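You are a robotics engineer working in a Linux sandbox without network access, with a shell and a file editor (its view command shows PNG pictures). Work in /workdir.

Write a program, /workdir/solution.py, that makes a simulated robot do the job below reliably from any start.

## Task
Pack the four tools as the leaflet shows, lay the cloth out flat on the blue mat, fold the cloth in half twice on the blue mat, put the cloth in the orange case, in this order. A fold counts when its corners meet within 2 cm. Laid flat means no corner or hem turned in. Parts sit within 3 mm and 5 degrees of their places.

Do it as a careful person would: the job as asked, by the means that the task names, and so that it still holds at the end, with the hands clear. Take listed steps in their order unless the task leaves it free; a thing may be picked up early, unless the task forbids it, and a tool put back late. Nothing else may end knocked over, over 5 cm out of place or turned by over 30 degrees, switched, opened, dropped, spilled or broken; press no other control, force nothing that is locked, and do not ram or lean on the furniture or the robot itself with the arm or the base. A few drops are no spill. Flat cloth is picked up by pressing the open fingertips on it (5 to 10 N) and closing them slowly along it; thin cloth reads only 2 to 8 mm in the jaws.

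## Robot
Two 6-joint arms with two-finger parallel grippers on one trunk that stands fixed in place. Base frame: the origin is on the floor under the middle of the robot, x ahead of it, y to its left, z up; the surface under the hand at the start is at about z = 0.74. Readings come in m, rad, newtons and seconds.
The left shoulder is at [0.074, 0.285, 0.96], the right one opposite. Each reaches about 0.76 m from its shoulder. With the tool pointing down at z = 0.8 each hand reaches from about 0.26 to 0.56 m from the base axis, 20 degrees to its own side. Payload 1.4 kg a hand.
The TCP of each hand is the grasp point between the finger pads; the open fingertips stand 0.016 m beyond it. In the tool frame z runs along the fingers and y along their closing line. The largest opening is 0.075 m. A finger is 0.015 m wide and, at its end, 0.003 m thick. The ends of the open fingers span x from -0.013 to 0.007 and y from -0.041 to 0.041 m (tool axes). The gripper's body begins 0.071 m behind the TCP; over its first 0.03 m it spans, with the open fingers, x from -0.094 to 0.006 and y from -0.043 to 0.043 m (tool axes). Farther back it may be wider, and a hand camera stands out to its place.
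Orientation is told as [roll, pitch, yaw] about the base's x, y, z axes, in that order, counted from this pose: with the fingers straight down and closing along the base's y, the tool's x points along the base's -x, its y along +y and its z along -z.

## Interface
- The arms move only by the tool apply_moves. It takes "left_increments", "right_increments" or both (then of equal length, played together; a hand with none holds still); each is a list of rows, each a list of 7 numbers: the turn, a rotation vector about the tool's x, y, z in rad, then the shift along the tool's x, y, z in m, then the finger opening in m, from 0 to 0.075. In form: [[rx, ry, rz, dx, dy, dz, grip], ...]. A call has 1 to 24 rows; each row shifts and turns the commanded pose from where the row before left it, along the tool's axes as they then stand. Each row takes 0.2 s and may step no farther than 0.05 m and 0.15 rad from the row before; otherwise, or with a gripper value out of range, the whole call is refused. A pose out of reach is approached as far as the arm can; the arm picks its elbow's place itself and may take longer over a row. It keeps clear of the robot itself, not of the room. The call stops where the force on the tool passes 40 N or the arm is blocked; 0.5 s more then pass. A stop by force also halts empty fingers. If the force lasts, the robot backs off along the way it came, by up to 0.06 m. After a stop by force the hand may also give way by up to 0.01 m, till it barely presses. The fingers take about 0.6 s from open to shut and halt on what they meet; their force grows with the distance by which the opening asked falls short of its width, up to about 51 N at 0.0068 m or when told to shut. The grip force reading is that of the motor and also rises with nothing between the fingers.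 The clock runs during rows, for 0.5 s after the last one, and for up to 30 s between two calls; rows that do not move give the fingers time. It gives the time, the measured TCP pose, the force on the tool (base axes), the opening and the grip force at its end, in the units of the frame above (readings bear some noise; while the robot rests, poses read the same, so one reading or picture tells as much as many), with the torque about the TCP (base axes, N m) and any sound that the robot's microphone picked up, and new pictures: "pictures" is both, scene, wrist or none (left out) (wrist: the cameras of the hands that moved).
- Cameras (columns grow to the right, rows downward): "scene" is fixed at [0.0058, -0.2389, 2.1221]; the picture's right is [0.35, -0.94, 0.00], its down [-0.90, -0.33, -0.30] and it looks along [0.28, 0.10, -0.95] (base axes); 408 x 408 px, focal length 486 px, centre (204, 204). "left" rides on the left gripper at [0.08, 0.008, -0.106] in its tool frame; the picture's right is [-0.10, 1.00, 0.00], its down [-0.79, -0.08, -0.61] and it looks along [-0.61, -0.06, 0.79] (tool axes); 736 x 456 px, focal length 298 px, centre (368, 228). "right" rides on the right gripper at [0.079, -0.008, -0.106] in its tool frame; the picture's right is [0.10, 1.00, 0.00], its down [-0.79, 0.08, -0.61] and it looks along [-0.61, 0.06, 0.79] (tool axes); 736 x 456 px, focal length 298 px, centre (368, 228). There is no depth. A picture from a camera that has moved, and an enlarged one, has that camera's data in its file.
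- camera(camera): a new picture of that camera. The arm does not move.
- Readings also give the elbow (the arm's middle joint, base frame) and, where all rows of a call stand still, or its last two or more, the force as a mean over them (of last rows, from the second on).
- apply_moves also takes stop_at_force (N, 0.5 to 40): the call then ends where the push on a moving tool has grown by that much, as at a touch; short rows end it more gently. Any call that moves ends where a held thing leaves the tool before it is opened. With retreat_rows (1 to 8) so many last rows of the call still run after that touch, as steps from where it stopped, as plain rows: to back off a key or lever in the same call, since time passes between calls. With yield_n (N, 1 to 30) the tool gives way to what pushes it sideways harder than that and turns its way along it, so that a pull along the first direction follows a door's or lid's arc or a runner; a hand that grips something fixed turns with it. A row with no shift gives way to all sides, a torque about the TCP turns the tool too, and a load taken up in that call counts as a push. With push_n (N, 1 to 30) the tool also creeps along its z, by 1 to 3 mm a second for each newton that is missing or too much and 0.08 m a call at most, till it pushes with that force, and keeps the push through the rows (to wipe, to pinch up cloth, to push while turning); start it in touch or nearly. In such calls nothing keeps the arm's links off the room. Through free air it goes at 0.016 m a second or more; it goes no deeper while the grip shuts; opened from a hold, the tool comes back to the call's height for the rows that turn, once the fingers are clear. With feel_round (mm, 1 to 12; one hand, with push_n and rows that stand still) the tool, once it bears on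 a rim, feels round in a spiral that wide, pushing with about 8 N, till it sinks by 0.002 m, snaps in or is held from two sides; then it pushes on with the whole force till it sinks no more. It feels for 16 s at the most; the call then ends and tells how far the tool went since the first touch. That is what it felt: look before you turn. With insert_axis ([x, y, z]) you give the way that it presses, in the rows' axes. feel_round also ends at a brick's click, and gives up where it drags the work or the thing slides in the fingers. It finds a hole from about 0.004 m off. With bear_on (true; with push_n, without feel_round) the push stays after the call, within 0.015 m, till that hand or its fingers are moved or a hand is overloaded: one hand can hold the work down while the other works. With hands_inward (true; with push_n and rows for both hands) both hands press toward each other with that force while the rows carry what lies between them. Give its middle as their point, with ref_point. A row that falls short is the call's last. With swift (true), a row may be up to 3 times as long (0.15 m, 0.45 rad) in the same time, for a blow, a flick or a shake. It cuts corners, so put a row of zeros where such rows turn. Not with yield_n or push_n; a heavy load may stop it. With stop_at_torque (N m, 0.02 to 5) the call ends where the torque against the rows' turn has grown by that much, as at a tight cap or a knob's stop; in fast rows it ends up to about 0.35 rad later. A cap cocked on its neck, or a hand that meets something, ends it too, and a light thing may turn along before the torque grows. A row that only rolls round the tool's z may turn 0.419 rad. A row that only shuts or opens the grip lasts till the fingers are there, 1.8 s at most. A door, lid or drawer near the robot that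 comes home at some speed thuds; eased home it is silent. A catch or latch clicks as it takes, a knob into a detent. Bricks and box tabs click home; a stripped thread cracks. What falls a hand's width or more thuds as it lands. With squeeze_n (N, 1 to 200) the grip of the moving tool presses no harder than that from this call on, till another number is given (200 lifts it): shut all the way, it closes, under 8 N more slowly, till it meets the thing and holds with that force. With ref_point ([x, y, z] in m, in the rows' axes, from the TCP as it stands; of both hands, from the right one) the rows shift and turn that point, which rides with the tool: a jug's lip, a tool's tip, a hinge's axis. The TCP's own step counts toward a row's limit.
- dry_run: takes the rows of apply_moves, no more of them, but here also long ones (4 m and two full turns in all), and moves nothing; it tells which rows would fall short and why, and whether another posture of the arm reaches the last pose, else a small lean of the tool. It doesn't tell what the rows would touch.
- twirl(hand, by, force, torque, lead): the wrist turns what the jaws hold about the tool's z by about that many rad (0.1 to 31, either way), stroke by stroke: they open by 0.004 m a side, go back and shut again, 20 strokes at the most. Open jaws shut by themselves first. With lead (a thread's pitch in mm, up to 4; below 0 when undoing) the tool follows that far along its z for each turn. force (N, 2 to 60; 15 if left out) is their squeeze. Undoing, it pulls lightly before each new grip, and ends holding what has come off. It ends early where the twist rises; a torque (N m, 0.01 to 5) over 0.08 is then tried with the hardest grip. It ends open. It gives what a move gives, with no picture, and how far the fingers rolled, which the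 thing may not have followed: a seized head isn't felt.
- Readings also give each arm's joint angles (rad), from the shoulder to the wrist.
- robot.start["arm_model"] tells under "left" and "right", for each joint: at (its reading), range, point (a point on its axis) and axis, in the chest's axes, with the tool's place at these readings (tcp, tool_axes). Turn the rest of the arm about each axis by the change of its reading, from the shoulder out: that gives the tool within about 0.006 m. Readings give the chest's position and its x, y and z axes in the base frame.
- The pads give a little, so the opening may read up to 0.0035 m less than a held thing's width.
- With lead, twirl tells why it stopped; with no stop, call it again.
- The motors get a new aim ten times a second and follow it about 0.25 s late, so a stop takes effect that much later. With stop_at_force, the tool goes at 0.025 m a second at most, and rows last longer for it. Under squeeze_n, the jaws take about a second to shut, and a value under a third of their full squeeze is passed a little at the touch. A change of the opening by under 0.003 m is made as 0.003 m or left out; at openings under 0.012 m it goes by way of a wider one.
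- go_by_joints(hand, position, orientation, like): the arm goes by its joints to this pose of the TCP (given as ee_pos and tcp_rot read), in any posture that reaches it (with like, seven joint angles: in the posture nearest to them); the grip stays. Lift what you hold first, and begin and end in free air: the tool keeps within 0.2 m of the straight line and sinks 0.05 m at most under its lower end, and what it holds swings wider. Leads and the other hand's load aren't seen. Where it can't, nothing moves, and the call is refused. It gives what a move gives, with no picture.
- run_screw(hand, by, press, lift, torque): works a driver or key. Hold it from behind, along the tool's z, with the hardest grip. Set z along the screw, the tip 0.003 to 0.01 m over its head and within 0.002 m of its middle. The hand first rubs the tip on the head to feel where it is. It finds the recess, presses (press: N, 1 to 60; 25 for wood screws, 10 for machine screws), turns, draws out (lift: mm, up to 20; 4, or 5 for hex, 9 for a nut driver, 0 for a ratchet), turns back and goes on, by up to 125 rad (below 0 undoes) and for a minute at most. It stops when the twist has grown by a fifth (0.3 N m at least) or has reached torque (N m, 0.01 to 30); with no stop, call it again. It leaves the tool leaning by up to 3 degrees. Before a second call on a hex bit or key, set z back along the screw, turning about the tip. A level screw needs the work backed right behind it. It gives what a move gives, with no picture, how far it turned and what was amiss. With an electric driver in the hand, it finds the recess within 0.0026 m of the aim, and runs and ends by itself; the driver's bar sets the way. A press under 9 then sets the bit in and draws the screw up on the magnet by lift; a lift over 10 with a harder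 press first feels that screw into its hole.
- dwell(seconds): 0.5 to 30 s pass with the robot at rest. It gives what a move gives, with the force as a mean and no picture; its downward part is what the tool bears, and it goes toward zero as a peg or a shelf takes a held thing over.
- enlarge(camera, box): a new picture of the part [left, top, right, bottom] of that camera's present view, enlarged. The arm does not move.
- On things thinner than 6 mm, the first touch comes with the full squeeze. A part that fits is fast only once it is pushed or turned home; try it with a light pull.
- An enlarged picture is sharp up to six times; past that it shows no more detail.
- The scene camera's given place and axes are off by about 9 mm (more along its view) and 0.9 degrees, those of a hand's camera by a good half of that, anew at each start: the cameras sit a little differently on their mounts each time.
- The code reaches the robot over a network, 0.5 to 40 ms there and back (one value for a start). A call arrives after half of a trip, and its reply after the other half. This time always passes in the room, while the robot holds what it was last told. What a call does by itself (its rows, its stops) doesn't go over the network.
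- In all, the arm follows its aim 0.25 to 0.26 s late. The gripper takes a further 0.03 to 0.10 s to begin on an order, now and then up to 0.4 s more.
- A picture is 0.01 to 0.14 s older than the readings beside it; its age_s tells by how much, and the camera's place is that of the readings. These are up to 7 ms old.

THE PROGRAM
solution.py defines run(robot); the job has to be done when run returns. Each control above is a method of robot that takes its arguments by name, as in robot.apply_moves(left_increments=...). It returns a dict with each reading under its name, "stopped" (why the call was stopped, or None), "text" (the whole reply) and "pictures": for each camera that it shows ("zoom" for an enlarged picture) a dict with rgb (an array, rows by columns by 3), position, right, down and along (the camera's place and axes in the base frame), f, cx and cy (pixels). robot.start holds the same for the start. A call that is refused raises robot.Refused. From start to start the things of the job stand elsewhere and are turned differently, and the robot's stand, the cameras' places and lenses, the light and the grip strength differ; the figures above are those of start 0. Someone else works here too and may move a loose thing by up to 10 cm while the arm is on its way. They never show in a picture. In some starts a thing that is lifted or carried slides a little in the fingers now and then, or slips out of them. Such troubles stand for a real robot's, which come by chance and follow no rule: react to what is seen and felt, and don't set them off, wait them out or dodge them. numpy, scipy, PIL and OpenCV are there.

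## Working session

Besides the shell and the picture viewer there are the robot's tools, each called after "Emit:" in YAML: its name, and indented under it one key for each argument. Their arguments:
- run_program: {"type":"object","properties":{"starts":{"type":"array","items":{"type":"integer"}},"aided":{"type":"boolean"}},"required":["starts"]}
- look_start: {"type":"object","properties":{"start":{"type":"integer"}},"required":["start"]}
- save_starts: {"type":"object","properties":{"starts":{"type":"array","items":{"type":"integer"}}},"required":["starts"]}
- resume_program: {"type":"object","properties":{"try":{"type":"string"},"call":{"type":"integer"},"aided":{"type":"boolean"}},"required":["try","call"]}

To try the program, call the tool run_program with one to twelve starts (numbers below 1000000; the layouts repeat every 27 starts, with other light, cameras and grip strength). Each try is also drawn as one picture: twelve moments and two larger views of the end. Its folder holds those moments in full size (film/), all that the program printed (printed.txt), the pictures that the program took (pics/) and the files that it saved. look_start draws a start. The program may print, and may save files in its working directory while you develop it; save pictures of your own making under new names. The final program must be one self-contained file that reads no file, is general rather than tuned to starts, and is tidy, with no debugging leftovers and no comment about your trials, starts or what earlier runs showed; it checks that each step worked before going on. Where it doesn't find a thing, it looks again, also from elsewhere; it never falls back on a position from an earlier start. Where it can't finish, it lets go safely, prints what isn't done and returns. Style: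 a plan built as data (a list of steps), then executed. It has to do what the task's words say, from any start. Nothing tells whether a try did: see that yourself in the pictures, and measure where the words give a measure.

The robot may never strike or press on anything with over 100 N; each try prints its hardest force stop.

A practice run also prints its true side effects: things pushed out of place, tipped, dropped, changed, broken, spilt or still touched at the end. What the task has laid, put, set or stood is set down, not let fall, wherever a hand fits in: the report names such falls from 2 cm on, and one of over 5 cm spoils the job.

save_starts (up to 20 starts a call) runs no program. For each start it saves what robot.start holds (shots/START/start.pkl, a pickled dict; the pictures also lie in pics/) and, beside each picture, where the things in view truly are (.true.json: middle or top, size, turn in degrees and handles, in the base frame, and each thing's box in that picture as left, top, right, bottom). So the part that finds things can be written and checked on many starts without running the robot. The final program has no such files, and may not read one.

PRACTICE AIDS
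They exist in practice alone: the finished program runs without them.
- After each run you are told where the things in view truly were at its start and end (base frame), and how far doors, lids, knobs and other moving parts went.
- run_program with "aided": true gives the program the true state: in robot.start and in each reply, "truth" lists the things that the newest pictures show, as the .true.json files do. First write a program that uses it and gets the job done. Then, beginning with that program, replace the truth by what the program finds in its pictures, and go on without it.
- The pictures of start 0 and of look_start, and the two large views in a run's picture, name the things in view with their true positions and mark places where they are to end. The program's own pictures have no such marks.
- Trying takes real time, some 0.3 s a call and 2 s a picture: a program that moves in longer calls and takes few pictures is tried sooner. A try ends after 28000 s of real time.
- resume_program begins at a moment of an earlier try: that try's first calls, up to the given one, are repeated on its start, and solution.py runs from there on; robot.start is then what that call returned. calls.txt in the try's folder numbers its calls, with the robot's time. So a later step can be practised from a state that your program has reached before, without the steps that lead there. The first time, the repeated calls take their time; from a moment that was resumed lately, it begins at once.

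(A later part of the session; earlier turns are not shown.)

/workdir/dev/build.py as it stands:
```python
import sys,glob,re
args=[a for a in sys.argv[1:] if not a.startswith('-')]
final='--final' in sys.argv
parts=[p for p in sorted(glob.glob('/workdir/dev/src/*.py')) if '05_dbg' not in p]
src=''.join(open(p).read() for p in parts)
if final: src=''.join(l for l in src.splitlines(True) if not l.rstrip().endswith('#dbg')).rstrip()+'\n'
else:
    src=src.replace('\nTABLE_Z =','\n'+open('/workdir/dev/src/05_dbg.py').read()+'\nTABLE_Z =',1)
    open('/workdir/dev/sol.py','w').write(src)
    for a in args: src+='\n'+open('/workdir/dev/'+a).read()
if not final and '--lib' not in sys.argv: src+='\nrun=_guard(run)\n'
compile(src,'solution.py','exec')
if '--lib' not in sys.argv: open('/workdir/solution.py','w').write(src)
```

```bash
cd /workdir/dev && ls src && wc -l src/*.py && cat lim.py && python build.py lim.py && wc -l ../solution.py
```

```text
05_dbg.py
10_geometry.py
15_shapes.py
20_vision.py
30_arm.py
40_rig.py
50_things.py
52_bench.py
55_packing.py
60_sheet.py
70_cloth.py
75_fold.py
80_plan.py
    80 src/05_dbg.py
   192 src/10_geometry.py
    85 src/15_shapes.py
   237 src/20_vision.py
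   133 src/30_arm.py
   335 src/40_rig.py
   194 src/50_things.py
   124 src/52_bench.py
   265 src/55_packing.py
   146 src/60_sheet.py
   511 src/70_cloth.py
   212 src/75_fold.py
    46 src/80_plan.py
  2560 total
import sys as _sys
class _Time(BaseException): pass
_w0=watch_mat
def watch_mat(rig):
    if DBG.t>LIMIT and _sys._getframe(1).f_code.co_name=='spread_cloth': raise _Time('time')
    return _w0(rig)
LIMIT=850
2571 ../solution.py
```

```bash
cd /workdir/dev && (time python mock.py 3 | tail -30) 2>&1 | cut -c1-200; cat src/05_dbg.py; cat src/80_plan.py
```

```text
Could not check the tools in the case: not to be seen: service case.
Could not check the tools in the case: not to be seen: service case.
Not done: check the tools in the case.
3 sim 520 cpu 100

real	1m40.427s
user	1m38.075s
sys	0m1.129s
np.set_printoptions(legacy='1.25',suppress=True,linewidth=200)
import pickle as _pickle, time as _time, json as _json
def _freeze(o):
    if isinstance(o,dict): return {k:_freeze(v) for k,v in o.items()}
    if type(o) in(list,tuple): return type(o)(_freeze(v) for v in o)
    if globals().get(type(o).__name__) is type(o) and hasattr(o,'__dict__'): return {'__cls__':type(o).__name__,**_freeze(vars(o))}
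    return o
def _thaw(o):
    if isinstance(o,dict):
        d={k:_thaw(v) for k,v in o.items()}
        if '__cls__' in d:
            c=globals()[d.pop('__cls__')];x=c.__new__(c);vars(x).update(d);return x
        return d
    if type(o) in(list,tuple): return type(o)(_thaw(v) for v in o)
    return o
class _Proxy:
    def __init__(s,r): s._r=r; s.start=r.start; s.Refused=r.Refused
    def __getattr__(s,n):
        f=getattr(s._r,n)
        def g(**k):
            t=_time.time(); r=f(**k); DBG.n+=1; DBG.real+=_time.time()-t
            if r.get('truth'):
                for x in r['truth']: DBG.truth[x['name']]=x
            if 'time_s' in r: DBG.t=r['time_s']
            odd=[f'{a}: {r[a]}' for a in r if 'out of reach' in a or 'sound' in a or 'heard' in a]
            if r.get('stopped'): odd.append('STOP '+r['stopped'])
            if odd and n!='dry_run': DBG.log('!!',*odd)
            return r
        return g
class _Dbg:
    f=None;n=0;t=0;real=0;truth={};k=0;t0=_time.time()
    def start(s,rig):
        s.rig=rig; s.raw=rig.robot; s.scene=getattr(s,'scene',None) or rig.robot.start['pictures']['scene']; rig.robot=_Proxy(rig.robot); s.f=open('dbg.txt','w')
        for x in rig.robot.start.get('truth') or []: s.truth[x['name']]=x
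    def log(s,*a):
        print(f'[{s.n} {s.t:.0f}s {_time.time()-s.t0:.0f}r]',*a,file=s.f,flush=True)
    def view(s,hand,v,pic):
        a=s.rig.arms.get(hand)
        d=dict(hand=hand,n=s.n,p=v.p,R=v.R,f=v.f,centre=v.centre,gain=v.gain,mat=s.rig.mat,truth=dict(s.truth))
        if a: d.update(pose=a.pose,lens=a.lens(),opening=a.opening,q=a.q,model=a.model,poses={h:(b.pose,b.opening) for h,b in s.rig.arms.items()})
        _pickle.dump(d,open(f'v{s.n:04d}.pkl','wb')); v.n=s.n
    def off(s,name,pose):
        t=s.truth.get(name)
        if not t or 'blue mat' not in s.truth: return ''
        p,R=pose;c=np.array([0.037,0,0.018]) if name=='service case' else np.array([0,0,t['size'][2]/2]);m=s.rig.mat;q=p+R@c
        q=place((0,0,-m[2]),q-[m[0],m[1],0])+[*s.truth['blue mat']['top'][:2],0];yaw=np.degrees(bearing(R[:,0])-m[2])-t['yaw']-90*(name!='dusting brush')
        return f"off {np.round((q-t['centre'])*1000,1)} {wrap(yaw,180)*(name[-5:] not in 'spray torch'):.1f}"
    def shape(s,v,shape,pose):
        g=np.indices(v.size//2).reshape(2,-1).T*2.0;m=(shape.beyond(v,g,pose)<0).reshape(v.size//2).T;im=np.clip(v.rgb*1.5,0,255)[::2,::2].copy();im[m&~grown(m,-1)]=255;im[v.blocked[::2,::2]]*=0.5
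        s.image(shape.name[-4:],im)
    def rel(s,name):
        t=s.truth.get(name);c=s.truth.get('service case')
        return f"true {np.round((np.array(t['centre'])-c['centre']+[0.037,0,0.014-t['size'][2]/2])*1000).astype(int)} yaw {t['yaw']} tilt {t['tilt']}" if t and c else ''
    def cloth(s,tag):
        c=s.truth.get('cloth')
        if c: s.log('cloth',tag,(np.array(c['own_corners'])*1000).round().astype(int).tolist(),c['lies_open'],c['top_z'])
    def image(s,name,im):
        cv2.imwrite(f'd{s.n:04d}_{name}.jpg',np.clip(im,0,255).astype(np.uint8)[...,::-1] if im.ndim==3 else np.clip(im,0,255).astype(np.uint8),[cv2.IMWRITE_JPEG_QUALITY,90])
    def begin(s,rig,robot): return rig,0
    def dump(s,name,obj): _pickle.dump(_freeze(obj),open(f'{name}{s.n:04d}.pkl','wb'))
    def checkpoint(s,**extra):
        s.rig.robot.dwell(seconds=0.5)
        st=dict(arms={h:vars(a) for h,a in s.rig.arms.items()},rig={k:v for k,v in vars(s.rig).items() if k not in('robot','arms','reply','sheet')},n=s.n,t=s.t,extra=extra,truth=s.truth,scene=dict(position=s.scene['position']))
        _pickle.dump(_freeze(st),open(f'state{s.n:04d}.pkl','wb')); s.log('checkpoint',s.n,*extra)
    def resume(s,robot,path):
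        st=_thaw(_pickle.load(open(path,'rb')));rig=Rig.__new__(Rig);vars(rig).update(st['rig']);rig.robot=robot;rig.jammed=False;rig.arms={}
        for h,d in st['arms'].items(): rig.arms[h]=Arm.__new__(Arm);rig.arms[h].adrift=False;vars(rig.arms[h]).update(d)
        rig.blocks={k:b if type(b) is list else [b] for k,b in rig.blocks.items()};rig.sheet=None;rig.bumped=False;vars(rig).setdefault('poses',{});rig.packed=set(vars(rig).get('packed',[]));[vars(a).setdefault('load',None) for a in rig.arms.values()]
        s.truth=st['truth'];s.n=st['n'];s.scene=st['scene'];s.start(rig)
        return rig,st['extra']
DBG=_Dbg()

def _guard(f):
    def run(robot):
        try: f(robot)
        except BaseException as e:
            import traceback;DBG.log(traceback.format_exc());print('EXC',repr(e)[:100],[x.lineno for x in traceback.extract_tb(e.__traceback__)])
    return run
def where(e):
    import traceback;return [f'{x.name}:{x.lineno}' for x in traceback.extract_tb(e.__traceback__)][1:]


# ------------------------------------------------------------------ the plan

# If a step fails, the work goes on from so many steps back; it ends once that step has used up its tries.
Step = collections.namedtuple("Step", "name action back tries")
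PLAN = [Step("get to know the mat and the arms", calibrate, 0, 3),
        Step("find the leaflet", find_leaflet, 0, 3),
        Step("find the case", find_case, 0, 3),
        Step("find the tools", find_tools, 0, 3),
        *[Step("pack the " + tool.name, functools.partial(pack_tool, tool=tool), 0, 2) for tool in TOOLS],
        Step("lay the cloth out flat", spread_cloth, 0, 3),
        Step("fold the cloth once", fold_once, 1, 8),
        Step("fold the cloth again", fold_again, 2, 6),
        Step("put the cloth in the case", stow_cloth, 3, 4),
        Step("check the cloth in the case", check_case, 4, 3),
        Step("check the tools in the case", check_tools, 0, 2)]


def let_go(rig):
    """Set down what the hands hold of the cloth; if they cannot get to the mat, open them where they are."""
    try:
        put_cloth_down(rig)
    except Trouble:
        for hand, arm in rig.arms.items():
            rig.set_grip(hand, max(arm.grip, WIDE), rest=1)


def run(robot):
    rig, index, failures = Rig(robot), 0, collections.Counter()
    rig, index = DBG.begin(rig, robot)  #dbg
    while index < len(PLAN):
        step = PLAN[index]
        try:
            step.action(rig)
            index += 1
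        except Exception as trouble:
            DBG.log("TROUBLE", repr(trouble), where(trouble)); DBG.cloth("failed")  #dbg
            print("Could not %s: %s." % (step.name, trouble))
            let_go(rig)
            failures[step.name] += 1
            if failures[step.name] == step.tries:
                print("Not done: %s." % "; ".join(step.name for step in PLAN[index:]))
                return
            index -= step.back
    print("All done.")
```

```bash
cd /workdir/dev && cat src/75_fold.py
```

```text
# ------------------------------------------------ folding and stowing the cloth

SLANT, SPINEWARD = along(np.radians([55, -55]))
FOOTHOLD, STRIP = 0.002, 0.008


def check_fold(rig, ahead, breadth):
    """Make sure that the cloth's outline is half a cloth long toward ahead, and of the given breadth."""
    rig.sheet = watch_mat(rig)
    DBG.cloth("once" if breadth > 0.2 else "twice"); DBG.checkpoint(sheet_views=[v.n for v in rig.sheet.views])  #dbg
    lengths, dents, bulges = rig.sheet.sides(ahead)
    errors = lengths - [CLOTH / 2, breadth, CLOTH / 2, breadth]
    if errors.min() < -0.028 or errors.max() > 0.02 or max(dents.max(), bulges.max()) > 0.02:
        raise Trouble("the fold is not neat")


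def lay_doubled(rig, site, way):
    """Lay the cloth, which hangs from its middle line, on a site, with that line toward way."""
    depth = CLOTH / 2 - 0.015
    end = site + (depth - CLOTH / 4) * way
    lay_out(rig, depth, end - (depth + 0.04) * way, end, left_of(way), doubled=True)


def fold_once(rig):
    """Lift the cloth by its middle line and lay it down doubled, at a slant that lets both hands get at it again."""
    pinches = []
    for hand, side in (("right", 0), ("left", 2)):
        spot, inward = rig.sheet.side_middle(AHEAD, side)
        can_turn = abs(wrap(bearing(inward) + bearing(SLANT) - bearing(spot - shoulder(hand)[:2]))) < 2.1
        pinches.append(Pinch(hand, spot + 0.014 * inward, left_of(inward), (2 if can_turn else -2) * inward, play=0.1, leeway=0.0))
    take_cloth(rig, rig.sheet, pinches, [(WIDE, FIRM)], exactly=True)
    DBG.cloth("pinched")  #dbg
    half = (np.abs(left_of(SLANT)) / 2 + SLANT / 4) * CLOTH
    lay_doubled(rig, site_on_mat(rig, [0.42, 0.02 + rig.mat[1] / 3], half, margin=0.009), SLANT)
    topple_ridge(rig, SIDE, SLANT)
    check_fold(rig, SLANT, CLOTH)


def edge_seen(view, spot, inward, level=MAT_Z):
    """Where the cloth begins on the line through a spot, and how much of it is bare up to an upper layer's edge."""
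    lanes, steps = np.linspace(-0.016, 0.016, 17), np.arange(-0.035, 0.06, 0.0004)
    pixels = view.pixels(at(spot + lanes[:, None, None] * left_of(inward) + steps[:, None] * inward, level))
    first = ndimage.median_filter((view.sample(is_yellowish(view.rgb), pixels) > 0.5).argmax(1), 5)
    if first.min() == 0:
        raise Trouble("the cloth has been moved")
    shade = np.log(view.sample(cv2.blur(view.rgb[..., :2].sum(-1), (5, 1)), pixels) + 10)
    line = np.abs(ndimage.convolve1d(shade, np.r_[0.5, [0] * 3, -1, [0] * 3, 0.5])).clip(0, 0.06)
    inside = np.arange(8, 50)
    line = np.take_along_axis(line, np.minimum(first[:, None] + inside, len(steps) - 1), 1)
    ends = [functools.reduce(lambda score, lane: ndimage.maximum_filter1d(score, 5) + lane, line[::way]) for way in (1, -1)]
    DBG.log("line", [round(0.4 * inside[end.argmax()], 1) for end in ends], round(ends[0].max() / len(lanes), 3), round(float(np.median(line)), 3))  #dbg
    bare = 0.0004 * min(inside[end.argmax()] for end in ends) * (ends[0].max() > 0.04 * len(lanes))
    return spot + np.percentile(steps[first], 75) * inward, bare


def toe_pose(spot, R):
    """The TCP's place when the narrow side of the fingertips stands on the mat at a spot."""
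    return at(spot, MAT_Z) - R @ [TOE, 0.0, TIP]


def toe_of(arm):
    return arm.pose[0] + arm.pose[1] @ [TOE, 0.0, TIP]


def push_upper_layer(rig, R, spot, stroke):
    """Stroke the upper layer back from the doubled cloth's open edge."""
    arm, p = rig.arms["right"], toe_pose(spot, R)
    press_down(rig, {"right": (p, R)}, 5.0)
    start = at(arm.pose[0], p[2])
    rig.go("right", *arm.pressing(start + at(stroke, 0.0), R, 5.0, 2.5 * unit(stroke)), step=0.007, rest=1)
    DBG.log("pushed", np.round((start - p) * 1000), round((arm.pose[0] - start)[:2] @ unit(stroke), 4))  #dbg
    rig.go("right", arm.pose[0] + 0.02 * UP, R, step=0.02)
    DBG.cloth("bared")  #dbg


def stand_on_lower_layer(rig, R, edge, inward):
    """Press the right fingertips just inside the doubled cloth's open edge, on a strip that is bared of the upper layer."""
    arm, target, pushed = rig.arms["right"], edge + FOOTHOLD * inward, 0.0
    for _ in range(10):
        press_down(rig, {"right": (toe_pose(target, R), R)}, FIRM)
        toe = toe_of(arm)
        seen, bare = edge_seen(rig.look("right", closely=True), toe[:2], inward, toe[2] - 0.001)
        bare = max(bare, 0.5 * pushed - max((seen - edge) @ inward, 0))
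        error = toe[:2] - edge - ((seen - edge) @ inward + FOOTHOLD) * inward
        DBG.log("toe", np.round([error @ inward, error @ left_of(inward), (seen - edge) @ inward, bare], 4) * 1000)  #dbg
        if bare >= STRIP + max(error @ inward, 0) and abs(error @ inward) < 0.0023 and norm(error) < 0.0035:
            return seen
        target = target - 0.75 * np.clip(error, -0.012, 0.012)
        if bare < STRIP:
            stroke = STRIP + 0.006 - bare
            rig.go("right", arm.pose[0] + 0.012 * UP, R, step=0.025)
            push_upper_layer(rig, R, seen + (bare + 0.02) * inward, stroke * inward)
            pushed += stroke
    raise Trouble("the lower layer could not be bared")


def take_open_edge(rig, R, edge, inward):
    """Pinch the doubled cloth at its open edge. A pinch takes only the layer that it stands on and what lies above."""
    edge = stand_on_lower_layer(rig, R, edge_seen(rig.look("right", learn=False), edge, inward)[0], inward)
    close_on_cloth(rig, {"right": (toe_pose(edge, R), R)}, {"right": np.zeros(3)}, WIDE, FIRM)
    rig.shift(["right"], 0.025 * UP, step=0.02, rest=1)
    view = rig.look("right", learn=False)
    beneath = place((*edge, bearing(inward)), box(np.linspace(0.012, 0.022, 5), np.linspace(-0.015, 0.015, 9), (MAT_Z,)))
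    left_behind = view.sample(is_yellowish(view.rgb), view.pixels(beneath)).mean()
    DBG.log("beneath", round(left_behind, 2), rig.arms["right"].opening); DBG.cloth("edge")  #dbg
    if left_behind > 0.75 or not rig.arms["right"].holding:
        raise Trouble("the lower layer could not be pinched")


def fold_again(rig):
    """Lift the doubled cloth by its short middle line and lay it down in four layers."""
    (edge, inward), (crease, back) = rig.sheet.side_middle(SLANT, 3), rig.sheet.side_middle(SLANT, 1)
    poses = plan_pinches(rig, rig.sheet, [
        Pinch("right", edge + 0.014 * inward, left_of(inward), 9 * inward, play=0.1, leeway=0.0, tilt=0.4),
        Pinch("left", crease + 0.011 * back, left_of(back), 2 * back, play=0.1, leeway=0.0)], WIDE, 0.02 * inward, FIRM)
    if poses is None:
        raise Trouble("the hands have no room at the doubled cloth")
    rig.travel({hand: (p + 0.035 * UP, R, WIDE) for hand, (p, R) in poses.items()}, rest=1)
    take_open_edge(rig, poses["right"][1], edge, inward)
    p, R = poses["left"]
    if R[:2, 0] @ back < 0:
        p = toe_pose(edge_seen(rig.look("left", learn=False), crease, back, MAT_Z + 0.002)[0] + 0.003 * back, R)
    press_down(rig, {"left": (p, R)}, FIRM, exactly=True)
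    close_on_cloth(rig, {"left": (p, R)}, {"left": np.zeros(3)}, WIDE, FIRM)
    rig.shift(["left"], 0.025 * UP, step=0.02)
    DBG.cloth("pinched"); rig.look("right", learn=False); rig.look("left", learn=False)  #dbg
    if not rig.arms["left"].holding:
        raise Trouble("the crease could not be pinched")
    lay_doubled(rig, site_on_mat(rig, [max(rig.mat[0] - 0.06, 0.355), 0.02 + 0.7 * rig.mat[1]], CLOTH / 4 + 0.03), SPINEWARD)
    rig.shift(SIDE, np.zeros(3), grip=0.026, rows=2, rest=1)
    rig.shift(SIDE, 0.07 * UP, step=0.018)
    check_fold(rig, SPINEWARD, CLOTH / 2)


def take_spine(rig, sheet, width=0.034, bank=0.9):
    """Bank the right hand, push its lower finger along the mat to the folded cloth's spine, and shut it there."""
    def pose(angles, inside, height=0.0):
        R = aim(*parts(angles))
        lower_tip = turned(R, np.array([0.0, 0.0, TIP]) - np.sign(R[..., 2, 1:2]) * [0.0, width / 2 + 0.0035, 0.0])
        return at(spine + inside * inward, MAT_Z + height) - lower_tip + TOE * np.abs(R[..., 2, :1]) * UP, R

    def cost(angles):
        postures = np.array([arm.joints_for(*pose(angles, *where)) for where in ((-0.015, 0.03), (0.012, 0.0))])
        return (norm((angles - wanted) / [0.5, 0.3, 0.5]) ** 2
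                + 6 * rig.lack({"right": postures}, width, gap=0.014, slack=0.05).max(0) ** 2)

    arm, (spine, inward) = rig.arms["right"], sheet.side_middle(SPINEWARD, 1)
    wanted = np.array([bearing(-left_of(inward)), 0.0, bank])
    angles = minimise(cost, [wanted], 0.2)
    DBG.log("scoop", np.round(np.degrees(angles - wanted)), round(cost(angles), 2))  #dbg
    rig.travel({"right": (*pose(angles, -0.015, 0.035), width)}, rest=1)
    sheet.trimmed([rig.look("right", learn=False)], 0.85)
    press_down(rig, {"right": pose(angles, -0.012)}, 2.5)
    inside = 0.012
    for _ in range(3):
        rig.go("right", *arm.pressing(*pose(angles, inside), 2.5, 2.0 * inward), step=0.007, rest=1)
        short = (pose(angles, 0.004)[0] - arm.pose[0])[:2] @ inward
        DBG.log("slid", round(short, 4))  #dbg
        if short < 0.004:
            break
        inside += min(short, 0.012)
    rig.set_grip("right", 0.0, rest=2)
    rig.carry([{"right": (arm.tip + at(0.008 * inward, 0.025), (angles[0], 0, 0.3))}], step=0.02, rest=1)
    if not arm.holding:
        raise Trouble("the folded cloth could not be pinched")
    return inward


def stow_cloth(rig):
    """Draw the folded cloth by its spine over the rim into the case, so low that it trails flat."""
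    rig.park("left")
    find_case(rig)
    middle, inward = rig.poses[CASE.name][0][:2], take_spine(rig, rig.sheet)
    rig.look("right", learn=False); DBG.cloth("taken")  #dbg
    arm, way, drag = rig.arms["right"], -left_of(AHEAD), 0.12
    tail, last_tail = arm.tip[:2] + drag * inward, middle + (CLOTH / 4 - 0.01 - drag) * way
    reach = norm(last_tail - tail)
    curve = interpolate.CubicHermiteSpline([0, 1], [tail, last_tail], [-0.7 * reach * inward, 1.3 * reach * way])
    heading, stops = attitude(arm.pose[1])[0] - bearing(-inward), []
    for share in np.linspace(0, 1, 16)[1:]:
        forward_way = unit(curve(share, 1))
        spot = curve(share) + drag * forward_way
        height = np.interp((spot - middle) @ way, [-0.19, -0.13, -0.03, 0.03, 0.06], [0.04, 0.07, 0.075, 0.045, 0.012])
        stops.append({"right": (at(spot, MAT_Z + height), heading + bearing(forward_way))})
    carry_cloth(rig, stops, step=0.018)
    rig.shift(["right"], np.zeros(3), grip=0.03, rows=2, rest=1)
    rig.shift(["right"], 0.08 * UP, step=0.018)
    DBG.cloth("stowed")  #dbg


def check_case(rig):
    """Make sure that the cloth lies folded on the case's floor."""
    p, R = pose = rig.poses[CASE.name]
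    walls = [carried(box((x - half_x, x + half_x), (y - half_y, y + half_y), (0, top - TABLE_Z)), *pose)
             for (x, y), (half_x, half_y), top in CASE_WALLS]
    spots, views = patch_of_table(p[:2] + [0.02, 0.0], 0.11, 0.09), []
    for _ in range(3):
        views.append(rig.survey("right", spots, (0.22, 0.35), upright=2, away_from=[view.p for view in views]))
    sheet = Sheet([view.behind(walls) for view in views], FLOOR_Z + 0.004)
    DBG.log("incase", np.round(np.abs((at(sheet.rim, 0.0) - p) @ R)[:, :2].max(0), 3)); sheet.sides(-left_of(AHEAD))  #dbg
    if np.abs((at(sheet.rim, 0.0) - p) @ R)[:, :2].max() > 0.11 or not 0.21 < sheet.area < 0.32:
        raise Trouble("the cloth does not lie folded in the case")




def check_tools(rig):
    """Make sure that all tools are still down in their pockets."""
    views = find_case(rig)
    astray = [tool.name for tool in TOOLS if not is_packed(rig, tool, views)]
    if astray:
        raise Trouble("not in its pocket: " + ", ".join(astray))
```

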